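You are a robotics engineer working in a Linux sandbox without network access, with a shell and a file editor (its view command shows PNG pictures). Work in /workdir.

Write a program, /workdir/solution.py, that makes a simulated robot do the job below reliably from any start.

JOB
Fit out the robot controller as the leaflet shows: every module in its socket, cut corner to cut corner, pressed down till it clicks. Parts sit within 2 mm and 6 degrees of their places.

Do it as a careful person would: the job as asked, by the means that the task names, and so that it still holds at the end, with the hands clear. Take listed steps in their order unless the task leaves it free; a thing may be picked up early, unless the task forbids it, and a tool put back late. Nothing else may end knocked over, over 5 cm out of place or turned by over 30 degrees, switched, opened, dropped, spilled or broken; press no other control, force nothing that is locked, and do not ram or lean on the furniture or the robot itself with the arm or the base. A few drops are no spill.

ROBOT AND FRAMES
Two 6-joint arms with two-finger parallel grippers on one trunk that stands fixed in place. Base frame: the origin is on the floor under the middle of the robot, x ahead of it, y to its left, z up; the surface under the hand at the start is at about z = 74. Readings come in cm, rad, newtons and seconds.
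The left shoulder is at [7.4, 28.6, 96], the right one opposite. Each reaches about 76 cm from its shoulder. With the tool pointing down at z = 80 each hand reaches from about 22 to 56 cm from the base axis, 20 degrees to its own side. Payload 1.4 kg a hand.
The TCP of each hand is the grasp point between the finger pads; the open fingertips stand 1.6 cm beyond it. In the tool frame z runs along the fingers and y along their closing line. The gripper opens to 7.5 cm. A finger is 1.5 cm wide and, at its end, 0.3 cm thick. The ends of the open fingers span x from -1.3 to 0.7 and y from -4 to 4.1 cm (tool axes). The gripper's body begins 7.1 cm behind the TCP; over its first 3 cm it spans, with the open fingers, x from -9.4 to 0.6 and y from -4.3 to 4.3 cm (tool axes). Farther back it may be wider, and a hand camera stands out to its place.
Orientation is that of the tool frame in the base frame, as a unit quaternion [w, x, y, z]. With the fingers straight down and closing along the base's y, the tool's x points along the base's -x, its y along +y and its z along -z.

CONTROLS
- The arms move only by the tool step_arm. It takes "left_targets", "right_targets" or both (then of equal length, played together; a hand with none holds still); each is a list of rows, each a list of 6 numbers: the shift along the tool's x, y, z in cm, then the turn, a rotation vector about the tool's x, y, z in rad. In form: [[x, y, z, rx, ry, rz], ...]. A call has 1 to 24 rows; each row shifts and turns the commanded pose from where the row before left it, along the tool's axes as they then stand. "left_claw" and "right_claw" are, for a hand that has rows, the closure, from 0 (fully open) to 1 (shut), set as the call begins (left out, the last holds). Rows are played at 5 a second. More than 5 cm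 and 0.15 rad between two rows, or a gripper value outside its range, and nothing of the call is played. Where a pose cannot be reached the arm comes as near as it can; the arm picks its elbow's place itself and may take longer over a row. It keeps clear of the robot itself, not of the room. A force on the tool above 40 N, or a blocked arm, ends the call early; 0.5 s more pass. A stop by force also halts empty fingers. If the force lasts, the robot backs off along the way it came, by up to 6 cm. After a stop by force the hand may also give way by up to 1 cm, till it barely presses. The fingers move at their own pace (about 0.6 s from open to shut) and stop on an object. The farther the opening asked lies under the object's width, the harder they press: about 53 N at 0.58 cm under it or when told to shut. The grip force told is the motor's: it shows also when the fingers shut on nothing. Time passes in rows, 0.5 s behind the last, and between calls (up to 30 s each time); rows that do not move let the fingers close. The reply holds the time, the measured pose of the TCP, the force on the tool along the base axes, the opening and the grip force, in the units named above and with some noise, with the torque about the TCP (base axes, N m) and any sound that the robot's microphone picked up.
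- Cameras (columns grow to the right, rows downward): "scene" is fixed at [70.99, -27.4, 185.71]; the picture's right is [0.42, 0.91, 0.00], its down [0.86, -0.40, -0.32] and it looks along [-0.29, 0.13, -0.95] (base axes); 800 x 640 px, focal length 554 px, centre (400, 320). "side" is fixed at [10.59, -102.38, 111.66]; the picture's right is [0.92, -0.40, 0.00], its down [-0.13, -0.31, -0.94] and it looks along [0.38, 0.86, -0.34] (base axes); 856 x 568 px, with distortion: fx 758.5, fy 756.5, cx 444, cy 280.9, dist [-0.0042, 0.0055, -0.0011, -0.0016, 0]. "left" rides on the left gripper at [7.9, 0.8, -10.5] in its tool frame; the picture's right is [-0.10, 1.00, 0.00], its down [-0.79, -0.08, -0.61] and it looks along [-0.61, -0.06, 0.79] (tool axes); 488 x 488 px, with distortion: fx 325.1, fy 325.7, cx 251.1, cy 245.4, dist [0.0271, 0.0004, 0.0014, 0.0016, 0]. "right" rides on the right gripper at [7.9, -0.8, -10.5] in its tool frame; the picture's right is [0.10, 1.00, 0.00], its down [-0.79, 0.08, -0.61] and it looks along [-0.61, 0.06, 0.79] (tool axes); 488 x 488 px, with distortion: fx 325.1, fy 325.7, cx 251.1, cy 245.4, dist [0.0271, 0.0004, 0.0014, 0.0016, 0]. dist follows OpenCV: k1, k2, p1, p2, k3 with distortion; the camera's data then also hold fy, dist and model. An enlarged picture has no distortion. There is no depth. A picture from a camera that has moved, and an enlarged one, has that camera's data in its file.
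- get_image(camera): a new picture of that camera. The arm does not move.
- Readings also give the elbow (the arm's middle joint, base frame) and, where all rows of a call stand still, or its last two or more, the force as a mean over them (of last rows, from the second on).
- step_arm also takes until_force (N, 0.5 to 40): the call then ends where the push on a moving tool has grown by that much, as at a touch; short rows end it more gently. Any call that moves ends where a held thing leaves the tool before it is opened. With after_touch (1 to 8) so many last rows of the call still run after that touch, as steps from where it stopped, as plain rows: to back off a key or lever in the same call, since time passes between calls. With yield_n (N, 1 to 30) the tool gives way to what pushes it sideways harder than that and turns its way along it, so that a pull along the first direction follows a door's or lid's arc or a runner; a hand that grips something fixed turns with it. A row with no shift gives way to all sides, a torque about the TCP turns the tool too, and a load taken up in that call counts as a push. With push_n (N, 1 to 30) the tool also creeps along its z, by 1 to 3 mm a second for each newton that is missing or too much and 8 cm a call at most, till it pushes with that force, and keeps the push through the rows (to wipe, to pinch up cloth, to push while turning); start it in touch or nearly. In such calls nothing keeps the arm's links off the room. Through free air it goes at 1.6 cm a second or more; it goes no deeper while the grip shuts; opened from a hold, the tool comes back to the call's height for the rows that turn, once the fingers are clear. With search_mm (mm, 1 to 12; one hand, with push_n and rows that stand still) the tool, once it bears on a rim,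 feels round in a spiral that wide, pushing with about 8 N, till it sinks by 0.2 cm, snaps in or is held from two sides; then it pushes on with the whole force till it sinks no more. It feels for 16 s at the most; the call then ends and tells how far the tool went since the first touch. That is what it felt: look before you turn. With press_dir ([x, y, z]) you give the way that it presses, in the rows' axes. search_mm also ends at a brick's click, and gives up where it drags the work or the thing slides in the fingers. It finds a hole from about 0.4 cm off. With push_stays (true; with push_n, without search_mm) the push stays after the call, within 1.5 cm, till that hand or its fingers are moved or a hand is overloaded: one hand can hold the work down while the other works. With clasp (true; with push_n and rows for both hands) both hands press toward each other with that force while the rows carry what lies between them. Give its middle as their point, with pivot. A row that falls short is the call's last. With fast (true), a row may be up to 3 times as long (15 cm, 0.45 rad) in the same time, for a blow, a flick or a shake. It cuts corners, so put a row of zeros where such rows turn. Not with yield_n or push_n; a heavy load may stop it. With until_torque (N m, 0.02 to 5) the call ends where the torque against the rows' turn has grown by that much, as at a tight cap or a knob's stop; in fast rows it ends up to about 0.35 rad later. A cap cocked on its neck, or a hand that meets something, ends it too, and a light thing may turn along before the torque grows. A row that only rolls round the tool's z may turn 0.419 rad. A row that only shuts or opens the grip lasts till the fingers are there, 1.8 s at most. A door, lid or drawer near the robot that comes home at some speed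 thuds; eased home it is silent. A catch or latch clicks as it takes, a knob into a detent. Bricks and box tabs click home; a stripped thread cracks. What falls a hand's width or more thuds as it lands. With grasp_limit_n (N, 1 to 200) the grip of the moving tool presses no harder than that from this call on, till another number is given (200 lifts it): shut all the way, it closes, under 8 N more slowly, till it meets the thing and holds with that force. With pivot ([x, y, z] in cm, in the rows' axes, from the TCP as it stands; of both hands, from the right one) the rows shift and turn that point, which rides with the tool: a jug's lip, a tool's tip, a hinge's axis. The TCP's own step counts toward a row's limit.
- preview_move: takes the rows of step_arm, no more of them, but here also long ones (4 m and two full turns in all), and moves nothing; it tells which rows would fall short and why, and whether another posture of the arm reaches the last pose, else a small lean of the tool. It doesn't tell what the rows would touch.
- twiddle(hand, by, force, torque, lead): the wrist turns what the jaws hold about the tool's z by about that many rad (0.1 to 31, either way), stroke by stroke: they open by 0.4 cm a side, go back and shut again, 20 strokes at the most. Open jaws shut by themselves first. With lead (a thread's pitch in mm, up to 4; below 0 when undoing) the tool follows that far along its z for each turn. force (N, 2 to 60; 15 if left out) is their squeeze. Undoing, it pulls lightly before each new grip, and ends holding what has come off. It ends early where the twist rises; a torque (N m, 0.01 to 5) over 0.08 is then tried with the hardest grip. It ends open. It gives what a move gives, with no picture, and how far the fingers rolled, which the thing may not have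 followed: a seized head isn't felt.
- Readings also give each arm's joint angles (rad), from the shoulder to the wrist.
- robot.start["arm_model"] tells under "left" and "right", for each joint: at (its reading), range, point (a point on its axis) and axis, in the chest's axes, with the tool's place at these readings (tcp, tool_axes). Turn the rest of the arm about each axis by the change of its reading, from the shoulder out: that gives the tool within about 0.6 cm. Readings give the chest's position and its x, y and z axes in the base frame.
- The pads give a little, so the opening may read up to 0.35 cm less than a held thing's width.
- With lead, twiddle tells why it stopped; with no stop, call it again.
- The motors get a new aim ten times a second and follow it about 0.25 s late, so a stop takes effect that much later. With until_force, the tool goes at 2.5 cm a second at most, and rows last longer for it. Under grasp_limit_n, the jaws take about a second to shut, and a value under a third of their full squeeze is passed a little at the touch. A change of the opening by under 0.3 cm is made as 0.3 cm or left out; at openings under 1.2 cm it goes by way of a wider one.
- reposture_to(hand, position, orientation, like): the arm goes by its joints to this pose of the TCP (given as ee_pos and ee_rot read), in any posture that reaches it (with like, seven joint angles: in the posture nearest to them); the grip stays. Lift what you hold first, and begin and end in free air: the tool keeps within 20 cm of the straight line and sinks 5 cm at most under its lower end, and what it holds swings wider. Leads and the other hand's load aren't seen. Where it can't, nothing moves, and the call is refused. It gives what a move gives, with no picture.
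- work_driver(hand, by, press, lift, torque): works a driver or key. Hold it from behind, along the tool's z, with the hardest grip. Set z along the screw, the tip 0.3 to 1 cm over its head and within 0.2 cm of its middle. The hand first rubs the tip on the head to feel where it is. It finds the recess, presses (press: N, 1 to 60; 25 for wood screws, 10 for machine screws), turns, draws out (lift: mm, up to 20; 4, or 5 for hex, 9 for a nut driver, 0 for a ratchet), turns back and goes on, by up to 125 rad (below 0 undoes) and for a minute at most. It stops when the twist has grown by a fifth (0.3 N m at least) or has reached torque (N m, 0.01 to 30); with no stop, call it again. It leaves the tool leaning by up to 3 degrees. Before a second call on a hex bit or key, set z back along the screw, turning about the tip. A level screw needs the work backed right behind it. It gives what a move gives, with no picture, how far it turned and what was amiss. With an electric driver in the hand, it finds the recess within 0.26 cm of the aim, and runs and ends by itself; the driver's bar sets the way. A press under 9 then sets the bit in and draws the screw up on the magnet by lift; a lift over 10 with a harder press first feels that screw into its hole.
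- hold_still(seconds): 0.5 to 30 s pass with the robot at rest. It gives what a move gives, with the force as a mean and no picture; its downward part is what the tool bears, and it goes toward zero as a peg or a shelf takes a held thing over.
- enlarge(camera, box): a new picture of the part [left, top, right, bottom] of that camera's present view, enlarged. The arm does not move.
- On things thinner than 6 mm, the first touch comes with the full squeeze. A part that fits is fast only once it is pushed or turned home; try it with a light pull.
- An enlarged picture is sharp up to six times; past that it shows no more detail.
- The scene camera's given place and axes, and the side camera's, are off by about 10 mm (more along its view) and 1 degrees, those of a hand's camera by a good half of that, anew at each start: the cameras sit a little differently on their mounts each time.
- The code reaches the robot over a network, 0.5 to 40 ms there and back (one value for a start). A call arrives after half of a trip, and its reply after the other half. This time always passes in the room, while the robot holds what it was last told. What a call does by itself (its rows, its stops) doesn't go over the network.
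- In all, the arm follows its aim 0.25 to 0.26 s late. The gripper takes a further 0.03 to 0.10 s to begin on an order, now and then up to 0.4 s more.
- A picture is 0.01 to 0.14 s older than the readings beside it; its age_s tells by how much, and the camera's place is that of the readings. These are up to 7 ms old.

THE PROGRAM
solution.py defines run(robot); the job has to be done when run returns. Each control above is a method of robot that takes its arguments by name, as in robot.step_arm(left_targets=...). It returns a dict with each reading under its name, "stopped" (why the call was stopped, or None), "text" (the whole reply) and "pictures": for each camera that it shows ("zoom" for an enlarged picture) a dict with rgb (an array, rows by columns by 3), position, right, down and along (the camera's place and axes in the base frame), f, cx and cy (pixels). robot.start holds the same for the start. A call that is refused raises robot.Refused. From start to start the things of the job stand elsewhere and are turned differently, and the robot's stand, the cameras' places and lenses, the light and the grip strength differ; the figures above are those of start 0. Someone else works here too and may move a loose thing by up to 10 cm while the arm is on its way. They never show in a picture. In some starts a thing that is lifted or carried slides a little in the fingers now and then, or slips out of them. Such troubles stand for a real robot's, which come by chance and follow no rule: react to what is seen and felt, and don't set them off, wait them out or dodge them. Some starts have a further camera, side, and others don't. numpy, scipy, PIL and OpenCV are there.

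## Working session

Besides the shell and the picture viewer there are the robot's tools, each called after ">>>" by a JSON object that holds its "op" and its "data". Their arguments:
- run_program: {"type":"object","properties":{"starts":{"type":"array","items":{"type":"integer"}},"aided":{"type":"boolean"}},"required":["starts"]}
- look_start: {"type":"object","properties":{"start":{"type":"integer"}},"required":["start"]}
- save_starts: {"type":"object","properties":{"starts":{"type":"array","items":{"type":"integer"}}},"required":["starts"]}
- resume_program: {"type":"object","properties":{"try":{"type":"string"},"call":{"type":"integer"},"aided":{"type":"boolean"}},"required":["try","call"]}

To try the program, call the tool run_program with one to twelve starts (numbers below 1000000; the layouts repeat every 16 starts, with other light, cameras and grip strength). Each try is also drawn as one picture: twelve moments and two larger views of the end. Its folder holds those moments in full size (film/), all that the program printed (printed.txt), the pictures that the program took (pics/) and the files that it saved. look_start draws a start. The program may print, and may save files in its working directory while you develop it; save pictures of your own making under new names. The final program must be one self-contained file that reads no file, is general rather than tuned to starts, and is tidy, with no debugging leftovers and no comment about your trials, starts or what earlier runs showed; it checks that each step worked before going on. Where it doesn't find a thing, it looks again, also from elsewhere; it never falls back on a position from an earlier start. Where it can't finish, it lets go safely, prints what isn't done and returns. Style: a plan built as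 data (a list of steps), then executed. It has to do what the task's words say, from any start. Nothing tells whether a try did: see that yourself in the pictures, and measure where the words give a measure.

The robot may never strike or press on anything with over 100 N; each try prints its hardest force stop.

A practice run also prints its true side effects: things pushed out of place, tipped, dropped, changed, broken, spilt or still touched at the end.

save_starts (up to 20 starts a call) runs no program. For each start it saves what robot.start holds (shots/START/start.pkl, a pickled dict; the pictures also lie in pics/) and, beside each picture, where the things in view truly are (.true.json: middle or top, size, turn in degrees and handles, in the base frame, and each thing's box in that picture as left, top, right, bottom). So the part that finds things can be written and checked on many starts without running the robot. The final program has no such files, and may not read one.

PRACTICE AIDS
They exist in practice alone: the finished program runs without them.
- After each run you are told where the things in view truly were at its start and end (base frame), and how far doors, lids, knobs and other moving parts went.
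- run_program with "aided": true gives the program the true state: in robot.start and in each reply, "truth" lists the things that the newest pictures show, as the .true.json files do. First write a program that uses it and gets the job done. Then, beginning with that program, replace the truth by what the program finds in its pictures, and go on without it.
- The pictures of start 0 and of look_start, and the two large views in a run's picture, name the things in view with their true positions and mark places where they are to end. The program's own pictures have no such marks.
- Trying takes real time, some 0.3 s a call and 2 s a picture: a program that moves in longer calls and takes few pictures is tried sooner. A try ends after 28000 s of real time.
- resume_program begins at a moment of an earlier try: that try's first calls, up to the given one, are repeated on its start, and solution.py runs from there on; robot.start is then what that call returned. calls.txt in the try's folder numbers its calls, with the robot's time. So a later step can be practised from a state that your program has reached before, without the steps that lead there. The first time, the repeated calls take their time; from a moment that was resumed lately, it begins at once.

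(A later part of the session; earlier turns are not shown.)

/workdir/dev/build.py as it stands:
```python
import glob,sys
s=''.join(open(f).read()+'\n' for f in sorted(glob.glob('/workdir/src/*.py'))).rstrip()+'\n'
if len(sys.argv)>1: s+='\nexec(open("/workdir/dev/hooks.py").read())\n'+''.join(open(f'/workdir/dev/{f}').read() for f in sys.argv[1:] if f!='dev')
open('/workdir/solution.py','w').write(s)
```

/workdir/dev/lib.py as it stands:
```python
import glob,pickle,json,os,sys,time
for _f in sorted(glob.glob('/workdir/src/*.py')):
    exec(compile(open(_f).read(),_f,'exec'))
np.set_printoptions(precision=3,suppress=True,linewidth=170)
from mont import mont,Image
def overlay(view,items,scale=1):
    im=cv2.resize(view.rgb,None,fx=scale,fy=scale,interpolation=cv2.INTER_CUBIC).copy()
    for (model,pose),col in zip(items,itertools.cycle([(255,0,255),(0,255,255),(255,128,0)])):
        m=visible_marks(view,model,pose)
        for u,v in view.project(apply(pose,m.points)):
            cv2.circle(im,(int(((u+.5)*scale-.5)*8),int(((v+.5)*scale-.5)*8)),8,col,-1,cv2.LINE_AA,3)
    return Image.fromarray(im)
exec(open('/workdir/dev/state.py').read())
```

```bash
cd /workdir; cat src/55_* src/60_*
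```

```text
# ---------------------------------------------------------------- driving one arm

class Trouble(Exception):
    """A step did not go as planned."""


class Hand:
    """One arm with its gripper and camera.

    aim is the commanded pose and read the pose that the motors report; tool is where the fingers truly are.
    trail is how far each joint last stayed behind its aim in free air. clicks counts the clicks heard in its moves.
    shunned lists the poses of the tool in which something went wrong.
    """

    def __init__(self, robot, name):
        self.robot, self.name, self.kinematics = robot, name, Kinematics(name)
        self.take(robot.start)
        self.aim = self.read
        self.lens = View(robot.start["pictures"][name])
        self.told_mount = self.mount = inv(self.read) @ self.lens.pose
        self.load, self.trail, self.clicks, self.shunned = None, np.zeros(6), 0, []

    def take(self, reply):
        w, x, y, z = reply[self.name + "_ee_rot"]
        self.read = frame(Rotation.from_quat((x, y, z, w)).as_matrix(), reply[self.name + "_ee_pos"])
        self.opening = reply[self.name + "_opening"]
        self.force = np.array(reply[self.name + "_contact_force"])

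    @property
    def joints(self):
        return inverse(self.name, self.read)

    @property
    def tool(self):
        return self.kinematics.tool(self.joints)

    def reading_at(self, pose):
        return forward(self.name, self.kinematics.joints(pose, STRAIGHTEST))

    def failure(self, text, pose=None):
        """Shun a pose, or the present one; gives the trouble to raise."""
        self.shunned.append(self.tool if pose is None else pose)
        return Trouble(text)

    def dislike(self, tools):
        """A cost for poses of the tool that are like a shunned one."""
        cost = np.zeros(tools.shape[:-2])
        for pose in self.shunned:
            near = np.linalg.norm((tools[..., :3, 3] - pose[:3, 3]) * (1, 1, 0.25), axis=-1) < 3
            cost += 2.0 * (near & (np.sum(tools[..., :3, :3] * pose[:3, :3], (-1, -2)) > 2.92))
        return cost

    def play(self, aims, gape=None):
        """Command a row for each of up to 24 poses; tells why the arm stopped short, if it did."""
        order = {self.name + "_targets": [six_of(inv(a) @ b).tolist() for a, b in zip([self.aim] + list(aims), aims)]}
        if gape is not None:
            order[self.name + "_claw"] = 1 - min(gape, WIDEST) / WIDEST
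        try:
            reply = self.robot.step_arm(**order)
        except self.robot.Refused as refusal:
            raise Trouble(f"a move of the {self.name} arm is refused: {refusal}") from refusal
        self.take(reply)
        lines = reply["text"].splitlines()
        self.clicks += any(line.startswith("heard") and ("snap" in line or "click" in line) for line in lines)
        stop = reply["stopped"] or next((line for line in lines if "out of reach" in line), None)
        self.aim = self.read if stop else aims[-1]
        return stop

    def follow(self, aims, paces, gape=None):
        """Go through closely spaced poses, at so many cm a row, with a gentle start and end."""
        aims = [self.aim] + list(aims)
        lengths = [max(far / pace, turn / (2.0 * pace), 1e-6)
                   for (far, turn), pace in zip(map(apart, aims, aims[1:]), np.broadcast_to(paces, len(aims) - 1))]
        passed = np.concatenate([[0], np.cumsum(lengths)])
        calls = math.ceil(passed[-1] / 20)
        for call in range(calls):
            length = passed[-1] / calls
            speeds = np.array([0.5] + [1.0] * math.ceil(length - 1.3) + [0.55, 0.25] if length > 1 else [1.0])
            places = np.interp((call + np.cumsum(speeds) / speeds.sum()) * length, passed, np.arange(len(aims)))
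            before = np.minimum(places.astype(int), len(aims) - 2)
            stop = self.play([between(aims[i], aims[i + 1], place - i) for i, place in zip(before, places)], gape)
            if stop and "left the tool" in stop:
                raise Trouble(f"a module has slipped out of the {self.name} hand")
            if stop:
                raise self.failure(f"the {self.name} arm was stopped on its way", aims[-1])

    def grip(self, gape):
        self.play([self.aim] * 2, gape)

    def outline(self, gape):
        points = [finger_points(gape), body_points(gape)]
        return np.vstack(points + ([apply(self.load[1], self.load[0].skin)] if self.load else []))

    def travel(self, goal, relief, gape=None):
        """Go to a pose by a way that clears everything."""
        aimed = inverse(self.name, self.aim)
        start = self.kinematics.tool(aimed - self.bearing(aimed))
        found = find_way(self.kinematics, relief, start, goal, self.outline(max(self.opening, gape or 0)))
        if found is None:
            raise self.failure(f"the {self.name} arm finds no free way", goal)
        way, in_open = found
        aims = self.kinematics.allowed(way + self.bearing(way))
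        aims[:, 2] = np.maximum(aims[:, 2], FOREARM_RISE + 5 * DEG)
        self.follow(forward(self.name, aims), np.where(in_open, 3.8, 2.0), gape)
        self.arrive(way[-1])

    def arrive(self, joints):
        """Make sure that the arm has come near these readings, in free air."""
        wanted, aim = forward(self.name, joints), self.aim
        for mend in (lambda: self.play([self.aim] * 2), lambda: self.aim_anew(aim), lambda: self.play([self.aim] * 4)):
            far, turn = apart(self.read, wanted)
            if (far < 0.8 and turn < 2) or far > 6 or turn > 15:
                break
            mend()
        far, turn = apart(self.read, wanted)
        if far > 1.5 or turn > 3.5:
            self.aim_anew(self.read)
            raise self.failure(f"the {self.name} arm does not get to its place", self.kinematics.tool(joints))

    def aim_anew(self, pose):
        """Command a near pose outright, since after a stop the aim is known only roughly."""
        x, y, z, w = Rotation.from_matrix(pose[:3, :3]).as_quat().tolist()
        try:
            self.take(self.robot.reposture_to(hand=self.name, position=pose[:3, 3].tolist(), orientation=[w, x, y, z],
                                              like=np.insert(inverse(self.name, pose), 2, 0).tolist()))
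        except self.robot.Refused:
            return
        self.aim = pose

    def slide(self, vector, pace=1.0, gape=None):
        """Shift the tool truly by a vector, keeping what the aim is ahead of the reading."""
        tool = self.kinematics.tool(inverse(self.name, self.aim))
        parts = np.linspace(0, 1, int(np.linalg.norm(vector)) + 2)[1:, None]
        self.follow(self.reading_at(shift(parts * vector) @ tool), pace, gape)

    def lag(self):
        """How far the tool stays above its aim."""
        return self.read[2, 3] - self.aim[2, 3]

    def sink(self, goal, within=1.0, point=(0, 0, TIP), step=0.35):
        """Go down to a pose in short steps, steering a point of the tool by the readings to within so many cm.

        Ends early where the tool bears on something. Gives how far it stays above the pose.
        """
        wanted, point, stalls = self.reading_at(goal), np.array([*point, 1]), 0
        free = self.lag()
        for _ in range(40):
            miss = ((wanted - self.read) @ point)[:3]
            across, level = np.linalg.norm(miss[:2]), miss[2] > -0.1
            steady = across < within * (1 + 0.2 * stalls) and apart(wanted, self.read)[1] < 0.8 + 0.2 * stalls
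            if (level and steady) or self.lag() > free + 1.4:
                break
            stalls += level
            down = np.clip(miss[2], -step if across < 0.3 else -step / 3, 0)
            mend = between(self.read, shift(-miss[2] * EZ) @ wanted, 0.9 if across > 0.2 else 0.7) @ inv(self.read)
            self.follow([shift(down * EZ) @ mend @ self.aim], 1.0)
            free = min(free, self.lag())
        self.trail = inverse(self.name, self.aim) - self.joints
        return -miss[2]

    def touch_down(self, most, step=0.3):
        """Go on down till the tool bears on something, and ease off; tells whether it met anything."""
        free = self.lag()
        for _ in range(math.ceil(most / step)):
            self.slide(-step * EZ)
            free = min(free, self.lag())
            if self.lag() > free + 0.55:
                self.slide((self.lag() - free - 0.15) * EZ)
                return True
        return False

    def straining(self, joints, point, force):
        """The aim's lead in each of the soft joints with which a point of the tool pushes with a force."""
        links = link_frames(self.name, joints)
        axes, origins = joint_screws(self.name, links)
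        lead = np.cross(axes, ((links[-1] @ (*point, 1))[..., None, :3] - origins) / 100) @ force / JOINT_STIFFNESS
        return lead * min(1.0, 0.56 / max(np.abs(lead).max(), 1e-9))

    def bearing(self, joints):
        """The lead that bears the load's weight."""
        return self.straining(joints, self.load[1][:3, 3], self.load[0].weight * EZ) if self.load else 0.0

    def softness(self, pose, point):
        """How far (cm) the aim has to lead for each newton of a downward push."""
        joints = self.kinematics.joints(pose, STRAIGHTEST)
        lead = self.straining(joints, point, -EZ)
        return max(apart(forward(self.name, joints), forward(self.name, joints + lead))[0], 34 * np.abs(lead).max())

    def push(self, point, stages):
        """In one call go through stages: poses of the tool, each with the force with which a point of it pushes."""
        goals = [inverse(self.name, self.aim)]
        for pose, force in stages:
            joints = self.kinematics.joints(pose, STRAIGHTEST)
            goal = joints + self.trail + self.straining(joints, point, force)
            goal[2] = max(goal[2], FOREARM_RISE + 5 * DEG)
            goals.append(np.clip(goal, JOINT_LOW + DEG, JOINT_HIGH - DEG))
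        ends = forward(self.name, np.array(goals))
        lengths = np.array([max(far, turn / 1.7, 0.01) for far, turn in map(apart, ends, ends[1:])])
        counts = next((counts for counts in np.ceil(lengths / np.arange(1.5, 4.7, 0.1)[:, None]) if counts.sum() < 24), None)
        if counts is None:
            raise self.failure(f"the {self.name} arm cannot push so far")
        way = [np.linspace(a, b, int(count) + 1)[1:] for a, b, count in zip(goals, goals[1:], counts)]
        return self.play(list(forward(self.name, np.vstack(way + goals[-1:]))))

    def picture(self, box=None):
        """A view from the hand's camera, posed as well as the arm is known."""
        if box is None:
            picture = self.robot.get_image(camera=self.name)["pictures"][self.name]
        else:
            picture = self.robot.enlarge(camera=self.name, box=box)["pictures"]["zoom"]
        self.read = camera_pose(picture) @ inv(self.told_mount)
        return self.pose_view(View(picture))

    def close_up(self, point, half):
        return self.picture(zoom_box(self.pose_view(self.lens), point, half))

    def pose_view(self, view):
        view.pose = self.tool @ self.mount
        view.blockers = gripper_blockers(self.tool, self.opening)
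        return view

    def learn(self, board, fit):
        """The board, which stands at board, was seen at fit.pose: correct the arm's model."""
        carry = adjoint(inv(self.tool) @ fit.pose)
        self.kinematics.learn(self.joints, board @ inv(fit.pose) @ self.tool, carry @ fit.spread @ carry.T)


def tool_pose(place, bearing=0.0, tilt=0.0, lean=0.0, roll=0.0):
    """The tool tilted outward along a bearing, then leant and rolled; degrees."""
    turn = rot(bearing * DEG * EZ) @ rot(-tilt * DEG * EY) @ rot(lean * DEG * EX) @ rot(roll * DEG * EZ)
    return frame(turn @ DOWN, place)

# ---------------------------------------------------------------- what is known of the workplace

# The room that modules may take up whose places are not known.
UNSEEN = (box((18, -80, TABLE), (85, 80, TABLE + 9)), np.eye(4))
# The line of sight, in the tool's axes, that passes clear of the fingers.
SIGHT = unit(np.array([-0.36, 0, 0.93]))


@dataclass(eq=False)
class Part:
    """A module that no hand holds.

    sure tells that a hand's camera has shown which way round it lies; bare is how much of it looks like the table.
    """
    kind: Kind
    pose: np.ndarray
    socket: str = ""
    home: bool = False
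    sure: bool = True
    bare: float = 0.25
    tamps: int = 0
    surprises: int = 0


def level_board(pose):
    return frame(rot(math.atan2(pose[1, 0], pose[0, 0]) * EZ), (*pose[:2, 3], TABLE + RIM_HEIGHT))


def varied(features, count):
    """The indices of some rows that are as unlike as may be, in the order of a short tour."""
    picks = [int(np.argmin(np.linalg.norm(features - np.median(features, 0), axis=1)))]
    while len(picks) < count:
        picks.append(int(np.linalg.norm(features[:, None] - features[picks], axis=2).min(1).argmax()))
    tour = picks[:1]
    while len(tour) < len(set(picks)):
        tour.append(min(set(picks) - set(tour), key=lambda i: np.abs(features[i] - features[tour[-1]]).max()))
    return tour


class Cell:
    """The robot's two hands and the things on the table."""

    RESTS = (((6, 52, 101), 90), ((22, 50, 108), 50), ((-4, 50, 104), 108))

    def __init__(self, robot):
        self.robot = robot
        self.hands = {name: Hand(robot, name) for name in HANDS}
        self.parts, self.board, self.leaflet, self.table = [], None, None, None
        self.levelling, self.robot_place, self.overview, self.table_colour = np.eye(4), np.eye(4), None, None
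        self.first_tints = None

    def fixtures(self):
        things = [(solid, self.robot_place) for solid in ROBOT_SOLIDS]
        if self.board is None:
            return things + [UNSEEN, (box((64, -80, TABLE), (95, 80, TABLE + 28)), np.eye(4))]
        return things + [(solid, self.board) for solid in BOARD_SOLIDS] + [(LEAFLET.solid, self.leaflet)]

    def things(self, *without):
        return self.fixtures() + [(part.kind.body, part.pose) for part in self.parts if part not in without]

    def relief(self, *without):
        return Relief(self.things(*without))

    def loose(self):
        return [part for part in self.parts if not part.socket]

    def empty(self):
        return [name for name in SOCKETS if all(part.socket != name for part in self.parts)]

    def seat(self, socket):
        return self.board @ seat_of(socket)

    def on_table(self, points, margin=5.0):
        return (points[..., :2] @ self.table[:, :2].T + self.table[:, 2]).max(-1) < -margin

    def screens(self, *without):
        """What may hide a thing from a camera."""
        return [(solid, pose, 0.1) for solid, pose in self.things(*without)]

    def rest(self, hand, which=0):
        """Bring a hand out of the other's way and out of the scene camera's."""
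        (x, y, z), bearing = self.RESTS[which]
        side = SIDE[hand.name]
        goal = hand.kinematics.tool(inverse(hand.name, tool_pose((x, y * side, z), bearing * side)))
        if apart(hand.tool, goal)[0] > 2:
            hand.travel(goal, Relief([UNSEEN], self.relief()), None if hand.load else WIDEST)

    def make_way_for(self, hand):
        for other in self.hands.values():
            if other is not hand:
                self.rest(other)

    def look_over(self):
        picture = self.robot.get_image(camera="scene")["pictures"]["scene"]
        self.overview = View(picture, self.levelling @ camera_pose(picture))
        self.table_colour = table_colour(self.overview)

    def look_at(self, point, half):
        picture = self.robot.enlarge(camera="scene", box=zoom_box(self.overview, point, half))["pictures"]["zoom"]
        return View(picture, self.overview.pose)

    def spot_board(self, slack):
        """The board's pose as the scene camera sees it; None if it is not made out."""
        def screened(views, board):
            for view in views:
                view.blockers = [(part.kind.body, board @ seat_of(part.socket), 0.1) for part in self.parts if part.socket]
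            return views

        known = [] if self.board is None else [self.board]
        for guess in known + board_guesses(self.overview, self.table_colour):
            turned = [guess @ frame(rot(yaw * DEG * EZ), z * EZ) for yaw in np.arange(-6, 7, 1.5) for z in (-2, 0, 2)]
            views = [self.look_at(guess[:3, 3], 21)]
            fit = find_board(screened(views, guess), turned, 60, (3, 3, 3, 0.03, 0.03, 0.1))
            if fit.support > 0.35:
                views += [self.look_at(apply(fit.pose, x * EX), 11) for x in (-9, 9)]
                fit = fit_edges(screened(views, fit.pose), BOARD, fit.pose, slack, (6, 4, 3, 2, 2),
                                level_board(fit.pose) if known else None)
                if fit.support > 0.45:
                    return fit.pose
        return None

    def find_fixtures(self):
        """Find the board, level the scene camera on it, and find the leaflet and the table's edges."""
        seen = self.spot_board((3, 3, 3, 0.05, 0.05, 0.1))
        if seen is not None:
            board = level_board(seen)
            self.levelling = board @ inv(seen) @ self.levelling
            self.overview.pose = board @ inv(seen) @ self.overview.pose
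            self.leaflet = find_leaflet(self.overview, self.table_colour, board)
            if self.leaflet is not None:
                self.board, self.table = board, find_table(self.overview, self.table_colour)
                self.first_tints = tints(self.overview, self.table_colour)

    def check_board(self):
        """Follow the board if it has been moved."""
        seen = self.spot_board((3, 3, 0.05, 0.002, 0.002, 0.1))
        if seen is not None and max(np.divide(apart(level_board(seen), self.board), (0.4, 0.8))) > 1:
            self.board = level_board(seen)
            for part in self.parts:
                part.pose = self.seat(part.socket) if part.socket else part.pose

    def missing(self):
        wanted = [kind for kind, _, _ in SOCKETS.values()]
        for kind in [part.kind for part in self.parts] + [hand.load[0] for hand in self.hands.values() if hand.load]:
            wanted.remove(kind)
        return wanted

    def unexplained(self, view, table, colour, parts):
        """How well each pixel fits a module of a colour, leaving out the fixtures and some parts."""
        spots = view.on_level(np.stack(np.meshgrid(*map(np.arange, view.size)), -1), TABLE)
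        in_reach = np.hypot(spots[..., 0] - SHOULDER["left"][0], np.abs(spots[..., 1]) - SHOULDER["left"][1]) < 84
        mask = (self.on_table(spots, 0) & in_reach).astype(np.uint8)
        if view is self.overview:
            (tint, light), (first_tint, first_light) = tints(view, table), self.first_tints
            changed = (np.abs(tint - first_tint) > 0.2) | (np.abs(light - first_light) > 0.25)
            off_board = np.ones_like(mask)
            for solid in BOARD_SOLIDS:
                blot(off_board, view, solid, self.board, 0.4)
            mask &= off_board | changed
        for solid, pose in self.fixtures() + [(part.kind.body, part.pose) for part in parts]:
            if solid not in BOARD_SOLIDS:
                blot(mask, view, solid, pose, 0.4)
        return likeness(view, table, colour) * mask

    def search(self):
        """Look in the scene camera's view for the missing modules that rest on the table."""
        view, table = self.overview, self.table_colour
        pixels = view.f / (view.pose[2, 3] - TABLE)
        for colour in dict.fromkeys(kind.colour for kind in self.missing()):
            wanted = [kind for kind in self.missing() if kind.colour == colour]
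            fitting, finds, chosen = self.unexplained(view, table, colour, self.parts), [], []
            for _ in range(len(wanted) + 8):
                patch = peak(fitting, pixels, max(kind.size[1] for kind in wanted))
                if patch is None:
                    break
                point = view.on_level(patch, TABLE + 2)
                near = self.look_at(point, 7.5)
                near.blockers += self.screens()
                options = {kind: recognise(near, table, kind, point, 3)[0] for kind in dict.fromkeys(wanted)}
                kind, (score, pose) = max(options.items(), key=lambda option: option[1][0])
                cv2.circle(fitting, np.int32(patch), int(1.5 * pixels), 0, -1)
                if score > 0.5 and all(apart(pose, other)[0] > 1.3 for _, other in finds):
                    finds.append((options, pose))
                    blot(fitting, view, kind.body, pose, 0.5)
                    scores = np.array([[options[kind][0] for kind in wanted] for options, _ in finds])
                    chosen = [(wanted[k], *finds[i][0][wanted[k]]) for i, k in zip(*linear_sum_assignment(-scores))]
                    if sum(score > 0.65 for _, score, _ in chosen) == len(wanted):
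                        break
            self.parts += [Part(kind, pose, sure=False, bare=self.bareness(kind, pose)) for kind, score, pose in chosen
                           if score > 0.5]

    def survey(self):
        """With the arms out of the way, find the board, the leaflet and the modules."""
        for which in range(len(self.RESTS)):
            for hand in self.hands.values():
                self.rest(hand, which)
            self.look_over()
            if self.board is None:
                self.find_fixtures()
            if self.board is not None:
                self.search()
                if not self.missing():
                    break
        if self.board is None:
            raise Trouble("the board and its leaflet are not found")

    def bareness(self, kind, pose):
        """The share of a module's place that has the table's colour in the scene camera's view."""
        inner = self.overview.project(apply(pose, 0.6 * kind.skin))[:, None]
        return self.overview.colours(inner, likeness(self.overview, self.table_colour, "table")).mean()

    def glance(self):
        """Strike off the parts in whose place bare table has come to show."""
        self.look_over()
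        self.parts = [part for part in self.parts if part.socket or self.bareness(part.kind, part.pose) < part.bare + 0.35]

    def outlooks(self, hand, targets, distances, relief, tilts=(-10, 5, 20, 32)):
        """Tool poses, in reach and in the open, from which the hand's camera looks down at one of some targets."""
        poses = []
        for target, tilt, lean, roll, far in itertools.product(targets, tilts, (-25, 0, 25), (-80, -40, 0, 40, 80), distances):
            out = target - SHOULDER[hand.name]
            turn = tool_pose(None, math.atan2(out[1], out[0]) / DEG, tilt, lean, roll)
            sight = turn[:3, :3] @ SIGHT
            if sight[2] < -0.6:
                poses.append(shift(target - far * sight - turn[:3, :3] @ hand.mount[:3, 3]) @ turn)
        poses = np.array(poses)
        joints = hand.kinematics.joints(poses)
        return poses[(hand.kinematics.strain(joints, 2 * DEG) + hand.dislike(poses) < 1)
                     & (relief.room(Relief.LINKS, apply(poses, hand.outline(WIDEST))) > 0)
                     & (relief.arm_room(hand.name, joints) > 1) & (poses[:, 1, 3] * SIDE[hand.name] > -15)]

    def visit(self, hand, poses, relief):
        """Bring the hand to rest at one pose after another; gives a turn at each that it gets to."""
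        self.make_way_for(hand)
        for pose in poses:
            try:
                hand.travel(shift(1.5 * EZ) @ pose, relief, WIDEST)
                hand.slide(-1.5 * EZ)
            except Trouble:
                continue
            hand.play([hand.aim])
            yield

    def calibrate(self, hand):
        """Learn where the hand's camera sits, and what the arm's readings mean, from views of the board."""
        relief, shots = self.relief(), []
        poses = self.outlooks(hand, apply(self.board, np.array([(x, -2, 0) for x in (-9, 0, 9)])), (23, 31), relief)
        for _ in self.visit(hand, poses[varied(hand.kinematics.joints(poses) * (2, 1, 1, 1, 1, 0.4), 10)], relief):
            view = hand.picture()
            view.pose, view.blockers = hand.told_mount, []
            shots.append((hand.read, view))
        fingers = find_fingers([view for _, view in shots[:4]], hand.opening)
        if fingers.support < 0.5:
            raise Trouble(f"the {hand.name} camera does not show the fingers as expected")
        hand.mount, now = inv(fingers.pose) @ hand.told_mount, hand.read
        for _ in range(2):
            failed = []
            for hand.read, view in shots:
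                hand.pose_view(view).blockers += self.screens()[len(self.fixtures()):]
                swing = (2 if hand.kinematics.sightings else 4) * DEG
                guesses = [hand.tool @ frame(rot(np.multiply(turn, swing)), z * EZ) @ inv(hand.tool) @ self.board
                           for turn in itertools.product((-1, 0, 1), repeat=3) for z in (-1.5, 0, 1.5)]
                fit = find_board([view], guesses, 70, (2, 2, 2, 0.1, 0.1, 0.1))
                if fit.support > 0.55:
                    hand.learn(self.board, fit)
                else:
                    failed.append((hand.read, view))
            shots = failed
        hand.read = now
        if len(hand.kinematics.sightings) < 5:
            raise Trouble(f"the {hand.name} camera does not make out the board")
        self.rest(hand)
        offsets = [tool[:3, 3] - forward(each.name, joints)[:3, 3]
                   for each in self.hands.values() for joints, tool, _ in each.kinematics.sightings]
        self.robot_place = shift(np.mean(offsets, 0) * (1, 1, 0))
```

```bash
cd /workdir; cat src/65_* src/70_* src/80_*
```

```text
# ---------------------------------------------------------------- finding a module that has been moved or has fallen

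LOOKOUTS = ((52, 10), (52, -10), (33, 0), (38, 35), (38, -35), (62, 38), (62, -38), (68, 0))


class Seeker:
    """Looks for modules wherever and however they may lie, and makes sure of each find with a hand's camera."""

    def __init__(self, cell):
        self.cell, self.given_up = cell, []

    def seek(self):
        cell = self.cell
        if cell.missing() not in ([], self.given_up):
            for vantage in self.vantages():
                self.comb(*vantage)
                if not cell.missing():
                    break
        self.given_up = cell.missing()

    def vantages(self):
        """Views of the table, each with the table's colour and a means to get a closer view of a place."""
        cell = self.cell
        for which in (0, 2):
            for hand in cell.hands.values():
                cell.rest(hand, which)
            cell.look_over()
            cell.check_board()
            yield cell.overview, cell.table_colour, cell.look_at
        relief = Relief([UNSEEN], cell.relief())
        for x, y in LOOKOUTS:
            hand = cell.hands["left" if y > 0 else "right"]
            poses = cell.outlooks(hand, [np.array([x, y, TABLE + 2])], (33,), relief)
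            for _ in cell.visit(hand, sorted(poses, key=lambda pose: pose[2, :3] @ SIGHT)[:1], relief):
                view = hand.picture()
                yield view, table_colour(view), hand.close_up

    def comb(self, view, table, closer):
        """Examine the places in a view that look most like a missing module."""
        leads = [lead for kind in dict.fromkeys(self.cell.missing()) for lead in self.leads(view, table, closer, kind)]
        for _, kind, guesses in sorted(leads, key=lambda lead: -lead[0])[:len(self.cell.missing()) + 2]:
            if kind in self.cell.missing() and any(map(self.vacant, guesses)):
                fit = self.examine(kind, guesses)
                if fit.support > 0.5 and self.vacant(fit.pose):
                    self.cell.parts.append(self.part_at(kind, fit.pose))

    def leads(self, view, table, closer, kind):
        """For each patch of a module's colour: a score, the module's kind and the poses that it may have there."""
        cell, relief = self.cell, self.cell.relief()
        fitting = cell.unexplained(view, table, kind.colour,
                                   [part for part in cell.parts if kind.colour in ("plain", part.kind.colour)])
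        pixels = view.f / np.linalg.norm(view.on_level(view.size / 2, TABLE) - view.pose[:3, 3])
        for _ in range(5):
            patch = peak(fitting, pixels, kind.size[1])
            if patch is None:
                return
            cv2.circle(fitting, np.int32(patch), int(max(2.0, 0.8 * kind.body.radius) * pixels), 0, -1)
            below = TABLE - relief.room(Relief.WIDE, view.on_level(patch[None], TABLE + 3)) + 1.2
            point = view.on_level(patch, (TABLE + below) / 2 + 2)
            near = closer(point, kind.body.radius + 3.5)
            found = recognise(near, table, kind, point, 3)[:3] + recognise_tumbled(near, table, kind, point, 3)
            found = [(score, pose) for score, pose in found if score > 0.4]
            if found:
                best = max(score for score, _ in found)
                heights = np.arange(0, below - TABLE + 1.6, 1.0)
                yield best, kind, [onto_table(near, kind, pose, over) for _, pose in found for over in heights]
                if best > 0.8 and self.cell.missing().count(kind) == 1:
                    return

    def vacant(self, pose):
        return all(part.kind.body.gap(apply(inv(part.pose), pose[:3, 3])) > 0.3 for part in self.cell.parts)

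    def examine(self, kind, guesses):
        """Look at a place from several sides; gives the best fit of a module there."""
        cell, places = self.cell, np.array(guesses)[:, :3, 3]
        point, screens = np.median(places, 0), cell.screens()
        relief = Relief([(kind.body, guesses[0])], cell.relief())
        options = []
        for hand in cell.hands.values():
            poses = cell.outlooks(hand, [point], (21 + kind.body.radius, 30 + kind.body.radius), relief, (-40, -25, -10, 5, 20, 32))
            clear = [not any(solid.hides(*apply(inv(pose), np.array([eye, point + EZ]))) for solid, pose, _ in screens)
                     for eye in (poses @ hand.mount)[:, :3, 3]]
            options.append((hand, poses[clear] if any(clear) else poses))
        hand, poses = max(options, key=lambda option: len(option[1]))
        if not len(poses):
            return Fit(guesses[0])
        half, views = kind.body.radius + 1.5 + np.percentile(np.linalg.norm(places - point, axis=1), 80), []
        for _ in cell.visit(hand, poses[varied(poses[:, :3, :3] @ SIGHT, 4)], Relief([UNSEEN], relief)):
            views.append(hand.close_up(point, half))
            views[-1].blockers += [screen for screen in screens if screen[0] is not BOARD_SOLIDS[1]]
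        return identify(views, kind, guesses)

    def part_at(self, kind, pose):
        for socket in self.cell.empty():
            off = six_of(inv(self.cell.seat(socket)) @ pose)
            if SOCKETS[socket][0] is kind and np.all(np.abs(off) < (0.35, 0.35, 0.85, 0.08, 0.08, 0.08)):
                return Part(kind, self.cell.seat(socket), socket)
        return Part(kind, settled(kind, pose) if rests_flat(kind, pose) else pose, bare=max(0.1, self.cell.bareness(kind, pose)))

    def confirm(self, part):
        """Make sure which way round a part lies."""
        self.cell.parts.remove(part)
        fit = self.examine(part.kind, [part.pose])
        self.cell.parts.append(self.part_at(part.kind, fit.pose if fit.support > 0.5 else part.pose))

# ---------------------------------------------------------------- handling one module


PRESSES = (4, 7, 10, 14, 18, 23, 28, 34, 41)
NUDGES = [(0, 0, 0), (0, 0, 0), (0, 0.22, 0), (0, -0.22, 0), (0.22, 0, 0), (-0.22, 0, 0)]


def width_in(kind, held):
    return np.round(np.abs(held[1, :3])) @ kind.size


def squared(held):
    """The pose in the tool's axes that a module takes when the fingers shut on it."""
    axis = np.argmax(np.abs(held[1, :3]))
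    across = held[:3, axis] * np.sign(held[1, axis])
    return frame(turn_onto(across, EY) @ held[:3, :3], held[:3, 3] * (1, 0, 1))


def find_near(view, kind, pose, reach, tilt):
    """The best fit of a module that rests about as given: within reach cm, and tilted by some rad at most."""
    pixels = view.f / np.linalg.norm(pose[:3, 3] - view.pose[:3, 3])
    sight = unit(pose[:3, 3] - view.pose[:3, 3])
    guesses = [frame(rot(yaw * DEG * EZ) @ pose[:3, :3], pose[:3, 3] + depth * min(reach, 1) * sight)
               for yaw in np.arange(-3, 4) * 3 * reach for depth in (-1, -0.5, 0, 0.5, 1)]
    fits = [fit_edges([view], kind, guess, level_slack(guess, 2, 0.4, tilt, 0.2), (12, 8, 6, 4, 3, 2),
                      frame(guess[:3, :3], (*guess[:2, 3], pose[2, 3])))
            for _, guess in slide_search(view, kind, guesses, reach * pixels)[:5] + [(0, pose)]]
    return max(fits, key=lambda fit: fit.support - 0.08 * apart(fit.pose, pose)[0])


def find_held(view, tool, kind, held, reach, trust=0.2):
    """The best fit of a module between the fingers. A fit far from held has to be better by trust."""
    sight = unit((held[:3, 3] - apply(inv(tool), view.pose[:3, 3])) * (1, 0, 1))
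    pixels = view.f / np.linalg.norm((tool @ held)[:3, 3] - view.pose[:3, 3])
    guesses = [tool @ frame(rot(angle * DEG * EY), depth * min(reach, 1) * sight) @ held
               for angle in np.arange(-12 * reach, 12 * reach + 1, 3) for depth in (-1, -0.5, 0, 0.5, 1)]

    def refined(pose, slide, turn):
        pose = tool @ squared(inv(tool) @ pose)
        return fit_edges([view], kind, pose, slack_in(tool, pose, (slide, 0.05, slide, 0.008, turn, 0.008)),
                         (12, 8, 6, 4, 3, 2))

    def merit(fit):
        far, turn = apart(fit.pose, tool @ held)
        return fit.support - min(trust, 0.25 * far + 0.035 * turn)

    places = [pose for _, pose in slide_search(view, kind, guesses, reach * pixels)[:5]]
    fits = [refined(tool @ held, 0.15, 0.008)] + [refined(pose, 1, 0.1) for pose in places]
    fits += [refined(frame((tool @ held)[:3, :3], pose[:3, 3]), 0.5, 0.008) for pose in places[:2]]
    return max(fits, key=merit)


class Handler:
    """Picks, places, drags and seats modules."""

    def __init__(self, cell, seeker):
        self.cell, self.seeker = cell, seeker

    def look(self, hand, part, expected, reach):
        """The part's pose as the hand's camera sees it. A part that is not there is struck off."""
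        view = hand.close_up(expected[:3, 3], part.kind.body.radius + reach + 0.6)
        open_count = len(visible_marks(view, part.kind, expected))
        view.blockers += self.cell.screens(part)
        if len(visible_marks(view, part.kind, expected)) < 0.35 * open_count:
            return expected
        flat = rests_flat(part.kind, part.pose)
        fit = find_near(view, part.kind, expected, reach, 0.01 if flat else 0.03)
        if fit.support < 0.45 or fit.count < 20:
            self.cell.parts.remove(part)
            raise Trouble(f"the {part.kind.name} is not where it was")
        part.pose = settled(part.kind, fit.pose) if flat else fit.pose
        part.sure = part.sure or shows_way_round(view, part.kind, fit.pose)
        return fit.pose

    def approach(self, hand, part, grasp, gape):
        """Hover over a part, ready for a grasp; gives the part's pose as seen from there."""
        self.cell.make_way_for(hand)
        planned, relief = part.pose, self.cell.relief()
        points = apply(planned @ grasp, hand.outline(gape))
        rise = max(reach_over(part.kind, planned, points), -relief.room(Relief.FINE, points))
        hand.travel(shift((rise + 1.6) * EZ) @ planned @ grasp, relief, gape)
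        hand.play([hand.aim])
        seen = self.look(hand, part, planned, 1.2)
        far, turn = apart(planned, part.pose)
        if far > 0.9 or turn > 8:
            part.surprises += 1
            raise (hand.failure if part.surprises > 1 else Trouble)(f"the {part.kind.name} lies otherwise than planned for")
        return seen

    def pick(self, hand, part, grasp):
        kind, width = part.kind, width_in(part.kind, inv(grasp))
        gape = min(width + TABLE_GAP, WIDEST)
        seen = self.approach(hand, part, grasp, gape)
        if not part.sure:
            self.seeker.confirm(part)
            raise Trouble(f"the {kind.name} needed a closer look")
        for _ in range(4):
            across = (seen @ grasp)[:3, 1]
            up = unit(EZ - across * across[2])
            rise = reach_over(kind, seen, apply(seen @ grasp, finger_points(gape)), up)
            hand.sink(shift((rise + 0.8) * up) @ seen @ grasp, 0.2, step=0.6)
            seen = self.look(hand, part, seen, 0.4)
            hand.sink(shift((rise + 0.2) * up) @ seen @ grasp, np.clip((gape - width) / 4, 0.06, 0.2))
            if hand.sink(shift(max(0, rise - 0.5) * up) @ seen @ grasp, step=0.4) < 0.3:
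                break
            hand.slide((hand.lag() + 2.2) * EZ)
        else:
            raise hand.failure(f"the fingers do not get around the {kind.name}")
        hand.slide(((seen @ grasp)[2, 3] - hand.tool[2, 3]) / up[2] * up, 0.7)
        held = squared(inv(hand.tool) @ seen)
        hand.grip(0)
        self.cell.parts.remove(part)
        hand.load = (kind, held)
        if not -0.5 < hand.opening - width < 0.25:
            self.let_go(hand, TABLE_GAP)
            raise hand.failure(f"the fingers miss the {kind.name}")
        hand.slide(2.0 * EZ)
        self.check_load(hand, 0.6)

    def check_load(self, hand, reach, trust=0.2):
        """See how the module sits in the fingers."""
        kind, held = hand.load
        if hand.opening < width_in(kind, held) - 0.6:
            raise Trouble(f"the {kind.name} has slipped out")
        view = hand.close_up((hand.tool @ held)[:3, 3], kind.body.radius + reach + 0.3)
        fit = find_held(view, hand.tool, kind, held, reach, trust)
        if fit.support > 0.4:
            hand.load = (kind, inv(hand.tool) @ fit.pose)

    def carry(self, hand, pose, over):
        """Bring the load to so many cm over a pose."""
        hand.travel(shift(over * EZ) @ pose @ inv(hand.load[1]), self.cell.relief())
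        hand.play([hand.aim])
        self.check_load(hand, 1.0)

    def let_go(self, hand, gap):
        kind, held = hand.load
        gape = min(width_in(kind, held) + gap, WIDEST)
        hand.load = None
        hand.grip(gape)
        hand.slide((reach_over(kind, hand.tool @ held, apply(hand.tool, finger_points(gape))) + 1.2) * EZ, 0.6)

    def place(self, hand, pose):
        self.carry(hand, pose, 2.5)
        kind, held = hand.load
        hand.sink(shift(0.6 * EZ) @ pose @ inv(held), 0.4, step=0.7)
        hand.touch_down(2.4)
        part = Part(kind, settled(kind, hand.tool @ held))
        self.cell.parts.append(part)
        self.let_go(hand, TABLE_GAP)
        self.look(hand, part, part.pose, 0.8)
        return part

    def lower(self, hand):
        """Set the load down on whatever is under it."""
        hand.touch_down(25, step=0.5)
        self.let_go(hand, TABLE_GAP)

    def sight_seat(self, hand, socket):
        """Where the module's seat is, as the hand's camera sees the board from here."""
        cell, view = self.cell, hand.picture()
        if hand.load:
            view.blockers.append((hand.load[0].body, hand.tool @ hand.load[1], 0.15))
        view.blockers += cell.screens()[len(cell.fixtures()):]
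        fit = find_board([view], [cell.board], 14, slack_in(seat_of(socket), np.eye(4), [0.25] * 3 + [0.008] * 3))
        if fit.support < 0.45:
            return cell.seat(socket)
        seat = inv(hand.tool) @ fit.pose @ seat_of(socket)
        hand.learn(cell.board, fit)
        return hand.tool @ seat

    def press(self, hand, tool, point):
        """Push down harder and harder toward a pose of the tool, easing off each time. Tells what came of it."""
        outcome, clicks, softness = "stuck", hand.clicks, hand.softness(tool, point)
        hand.slide(-0.9 * EZ, 0.3)
        for force in PRESSES:
            kept = min(force, 10, 6.5 / softness)
            stop = hand.push(point, [(tool, -force * EZ)] * (2 if force > kept else 0) + [(tool, -kept * EZ)])
            off = apply(hand.tool, point) - apply(tool, point)
            if hand.clicks > clicks:
                outcome = "home"
            elif np.linalg.norm(off[:2]) > 0.75:
                outcome = "tipped"
            elif force >= 10 and off[2] + kept * (0.012 + 0.045 * softness) > 0.87:
                outcome = "outside"
            if outcome != "stuck" or (stop and "blocked" not in stop):
                break
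        hand.push(point, [(shift(max(0.0, off[2]) * EZ) @ tool, np.zeros(3))])
        return outcome

    def insert(self, hand, socket):
        kind, seat = hand.load[0], self.cell.seat(socket)
        self.carry(hand, seat, SOCKET_DEPTH + 1.7)
        for nudge in NUDGES:
            hand.sink(shift((SOCKET_DEPTH + 0.9) * EZ) @ seat @ inv(hand.load[1]), 0.25, step=0.6)
            seat = self.sight_seat(hand, socket)
            self.check_load(hand, 0.5)
            tool, foot = seat @ shift(nudge) @ inv(hand.load[1]), apply(hand.load[1], -kind.size[2] / 2 * EZ)
            hand.sink(shift((SOCKET_DEPTH + 0.2) * EZ) @ tool, 0.07, foot, step=0.25)
            outcome = self.press(hand, tool, foot)
            if outcome in ("home", "stuck"):
                self.cell.parts.append(Part(kind, self.cell.seat(socket), socket, outcome == "home"))
                return self.let_go(hand, SOCKET_GAP)
            hand.slide((SOCKET_DEPTH + 1.4 - (hand.tool @ hand.load[1] - seat)[2, 3]) * EZ, 0.5)
            if outcome == "tipped":
                self.check_load(hand, 2.5, trust=0.03)
                break
        raise hand.failure(f"the {kind.name} does not go into {socket}")

    def tamp(self, hand, part, touch):
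        kind, socket = part.kind, part.socket
        self.cell.make_way_for(hand)
        hand.travel(shift(3 * EZ) @ part.pose @ touch, self.cell.relief(), 0)
        hand.play([hand.aim])
        tool, tip = self.sight_seat(hand, socket) @ touch, apply(inv(touch), kind.size[2] / 2 * EZ)
        hand.sink(shift(1.3 * EZ) @ tool, 0.1, tip)
        part.home, part.tamps = self.press(hand, tool, tip) == "home", part.tamps + 1
        hand.slide(3 * EZ)
        if not part.home:
            raise hand.failure(f"the {kind.name} does not click in {socket}")

    def drag(self, hand, part, touch, vector):
        seen = self.approach(hand, part, touch, 0)
        hand.sink(shift(0.5 * EZ) @ seen @ touch, 0.2)
        self.cell.parts.remove(part)
        touched = hand.touch_down(2.0)
        if touched:
            start, pull = hand.tool, 2.5 * unit(vector) - 6 * EZ
            way = [shift(share * vector) @ start for share in np.linspace(0, 1, int(np.linalg.norm(vector) / 5) + 2)]
            hand.push(TIP_CORNERS.mean(0), [(start, -6 * EZ)] * 2 + [(pose, pull) for pose in way[1:]]
                      + [(way[-1], -6 * EZ), (shift(0.5 * EZ) @ way[-1], np.zeros(3))])
        hand.slide(3 * EZ)
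        if not touched:
            raise hand.failure(f"the fingers miss the top of the {part.kind.name}")

# ---------------------------------------------------------------- the job

PLAN = [("survey",), *[("calibrate", hand) for hand in HANDS], *[("fit", socket) for socket in SOCKETS]]


class Job:
    """Carries out the steps of the plan."""

    def __init__(self, robot):
        self.cell = Cell(robot)
        self.planner, self.seeker = Planner(self.cell), Seeker(self.cell)
        self.handler, self.trouble = Handler(self.cell, self.seeker), None

    def survey(self):
        self.cell.survey()

    def calibrate(self, name):
        self.cell.calibrate(self.cell.hands[name])

    def fit(self, socket):
        """Look, choose and act till the socket is filled."""
        self.seeker.given_up, self.trouble = [], "the moves lead nowhere"
        for _ in range(30):
            try:
                self.unload()
                self.cell.glance()
                self.seeker.seek()
                action = self.planner.tidying() or self.planner.filling(socket)
                if action is None:
                    return
                self.do(action)
            except Trouble as trouble:
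                self.note(trouble)
        raise Trouble(f"{socket} is not filled, since {self.trouble}")

    def note(self, trouble):
        self.trouble = trouble

    def do(self, action):
        if isinstance(action, Drag):
            self.handler.drag(action.hand, action.part, action.touch, action.vector)
        elif isinstance(action, Tamp):
            self.handler.tamp(action.hand, action.part, action.touch)
        else:
            self.handler.pick(action.hand, action.part, action.grasp)
            if action.socket:
                self.handler.insert(action.hand, action.socket)
            else:
                self.handler.place(action.hand, action.place)

    def unload(self):
        """Set down whatever a hand still holds, to be looked at anew."""
        for hand in self.cell.hands.values():
            if hand.load:
                hand.play([hand.aim] * 3)
                if hand.opening < width_in(*hand.load) - 0.6:
                    hand.load = None
                else:
                    self.cell.parts.remove(self.handler.place(hand, self.planner.unloading(hand)))

    def withdraw(self):
        """Leave both hands empty and clear of the work, as far as that can be done."""
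        def release(hand):
            if hand.load:
                self.handler.lower(hand)

        hands = self.cell.hands.values()
        steps = [self.unload] * 3 + [functools.partial(step, hand) for step in (release, self.cell.rest) * 2 for hand in hands]
        for step in steps:
            try:
                step()
            except Trouble as trouble:
                self.note(trouble)


def run(robot):
    job = Job(robot)
    try:
        for step, *arguments in PLAN:
            getattr(job, step)(*arguments)
    except Trouble as trouble:
        print(f"Stopped: {trouble}.")
    job.withdraw()
    undone = [socket for socket in SOCKETS if not any(part.home for part in job.cell.parts if part.socket == socket)]
    print(f"Not clicked home: {', '.join(undone)}." if undone else "Every module has clicked into its socket.")
```

```bash
cd /workdir/dev; sed -i 's/^print(j.work(lambda:j.planner.filling(.PSU.),2),j.trouble);j.withdraw()/n=[0];_do=j.do\ndef do(a):\n    n[0]+=1\n    if n[0]>2: raise KeyboardInterrupt\n    _do(a)\nj.do=do\ntry: j.fit("PSU")\nexcept (Trouble,KeyboardInterrupt) as e: print(repr(e),j.trouble)\nj.withdraw()/' smoke.py; tail -8 smoke.py; mkdir -p /tmp/smoke; (timeout 500 python p1.py 1 6 8 10 11 > /tmp/p1.out 2>&1 &) ; timeout 500 python -u smoke.py 3 2>&1 | tail -20; sleep 20; cat /tmp/p1.out | cut -c1-400
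```

```text
def do(a):
    n[0]+=1
    if n[0]>2: raise KeyboardInterrupt
    _do(a)
j.do=do
try: j.fit("PSU")
except (Trouble,KeyboardInterrupt) as e: print(repr(e),j.trouble)
j.withdraw()
/workdir/runs/018_start3/pics/004_scene.png
survey 47.08124828338623 []
PSU
seek 3.0994415283203125e-06 []
Trouble('PSU is not filled, since no power supply is found') no power supply is found
```

```bash
cd /workdir/dev; sleep 120; cat /tmp/p1.out | cut -c1-400; cat p1.py; cat /tmp/smoke/log.txt | tail -20 | cut -c1-220
```

```text
  back [large a(69,10)+x-119]ly135>(32,0)+x-150 2.3s
6 moves 32 fail 0 34s 341 MB
  back [large a(66,24)+x56]ly45>(35,-6)+z-150 0.9s
8 moves 33 fail 0 28s 341 MB
  back [large a(61,34)+x-17]lz90>(26,36)-y30 [safety (62,-7)+x-132]dragr4 [safety (64,-10)+x-132]rz90>(44,-51)+x150 6.1s
10 moves 36 fail 0 34s 359 MB
11 moves 37 fail 0 36s 359 MB
from lib import *
import resource
L=pickle.load(open('layouts.pkl','rb'));K={k.name:k for k in KINDS}
class FakeHand:
    shunned=[];dislike=Hand.dislike
    def __init__(s,name,rng):
        s.name=name;s.kinematics=Kinematics(name);s.load=None;s.kinematics.sightings=[0]
        s.kinematics.errors[12:18]=rng.normal(size=6)*np.array([.7,.5,.3,2.5,2,3])*DEG
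        s.kinematics.errors[:2]=rng.normal(size=2)*.8
def brief(p):
    a=np.argmax(np.abs(p[2,:3]));b=(a+1)%3
    return f"({p[0,3]:.0f},{p[1,3]:.0f}){'-+'[int(p[2,a]>0)]}{'xyz'[a]}{math.atan2(p[1,b],p[0,b])/DEG:.0f}"
def make(st,seed):
    rng=np.random.default_rng(seed*100+st);l=L[st]
    c=Cell.__new__(Cell);c.hands={n:FakeHand(n,rng) for n in HANDS};c.robot_place=np.eye(4)
    xy={1:(51.5,5),4:(53,5)}.get(st,l['board'][:2,3])
    c.board=frame(rot(-90*DEG*EZ),(*xy,TABLE+RIM_HEIGHT));c.leaflet=l['leaflet'];c.table=ConvexHull(l['table'][:,:2]).equations
    c.parts=[Part(K[t['name']],resting(K[t['name']],rot(rng.uniform(0,6.3)*EZ)@(LYING if t['tilt'] else UPRIGHT),t['centre'])) for t in l['things']]
    for p in c.parts:
        rel=c.relief(*c.parts)
        while rel.room(Relief.FINE,apply(p.pose,p.kind.skin))<-.5 and abs(p.pose[0,3]-c.board[0,3])<16: p.pose=shift(.3*unit((p.pose-c.board)[:3,3]*(1,.1,0)))@p.pose
    return c
def gdesc(g):
    ax='xyz'[np.argmax(np.abs(g[:3,1]))]
    return ax+'%.0f'%(math.acos(-g[2,2])/DEG)
def do(c,a):
    if isinstance(a,Drag):
        a.part.pose=shift(a.vector)@a.part.pose;return f"drag{a.hand.name[0]}{np.linalg.norm(a.vector):.0f}"
    if a.socket: a.part.pose=c.seat(a.socket);a.part.socket=a.socket;a.part.home=True;return f"{a.hand.name[0]}{gdesc(a.grasp)}>HOME"
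    a.part.pose=a.place;return f"{a.hand.name[0]}{gdesc(a.grasp)}>{brief(a.place)}"
if __name__=='__main__':
  for st in map(int,sys.argv[2:]):
    c=make(st,int(sys.argv[1]));P=Planner(c);n=0;t0=time.time();fail=0
    for s in ['back']+list(SOCKETS):
        out=[];t=time.time()
        for k in range(12):
            try: a=P.tidying() if s=='back' else P.filling(s)
            except Trouble as e: out.append('TROUBLE '+str(e));break
            if a is None: break
            out.append('['+a.part.kind.name[:7]+brief(a.part.pose)+']'+do(c,a));n+=1
        if s in c.empty(): 
            fail+=1;part=next(p for p in c.loose() if p.kind is SOCKETS[s][0]);part.socket=s;part.home=True;part.pose=c.seat(s)
        if out and (len(sys.argv)==3 or len(out)>3 or 'HOME' not in out[-1]): print(' ',s,*out,f'{time.time()-t:.1f}s')
    print(st,'moves',n,'fail',fail,f'{time.time()-t0:.0f}s',resource.getrusage(0).ru_maxrss//1024,'MB')
[48 0] TROUBLE no power supply is found
[49 0] TROUBLE no power supply is found
[50 0] TROUBLE no power supply is found
[51 0] TROUBLE no power supply is found
[52 0] TROUBLE no power supply is found
[53 0] TROUBLE no power supply is found
[54 0] TROUBLE no power supply is found
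[55 0] TROUBLE no power supply is found
[56 0] TROUBLE no power supply is found
[57 0] TROUBLE no power supply is found
[58 0] TROUBLE no power supply is found
[59 0] TROUBLE no power supply is found
[60 0] TROUBLE no power supply is found
[61 0] TROUBLE no power supply is found
[62 0] TROUBLE no power supply is found
[63 0] TROUBLE no power supply is found
[64 0] TROUBLE no power supply is found
[65 0] TROUBLE no power supply is found
[66 0] TROUBLE no power supply is found
[67 0] TROUBLE no power supply is found
```

```bash
cd /workdir; python dev/build.py dev; rm -rf dev/src_021; cp -r src dev/src_021; tail -3 solution.py; df -h /workdir | tail -1; cat dev/sum.sh
```

```text
    print(f"Not clicked home: {', '.join(undone)}." if undone else "Every module has clicked into its socket.")

exec(open("/workdir/dev/hooks.py").read())
/dev/vda        252G   15G   67G  19% /
#!/bin/bash
# summary of the last N runs
cd /workdir/runs; for d in $(ls -d [0-9]* | tail -${1:-1}); do echo "== $d plans $(grep -c PLAN $d/log.txt) snaps $(grep -c 'heard: snap' $d/log.txt) $(tail -1 $d/printed.txt | cut -c1-100)"; grep -E "TROUBLE|STOPPED|TEXT|Error|survey missing \['|PRESS [^h]|PLAN (drag|tamp)|touch False" $d/log.txt | grep -v "heard: snap$" | grep -v "arm was stopped" | cut -c1-130; done; date
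```

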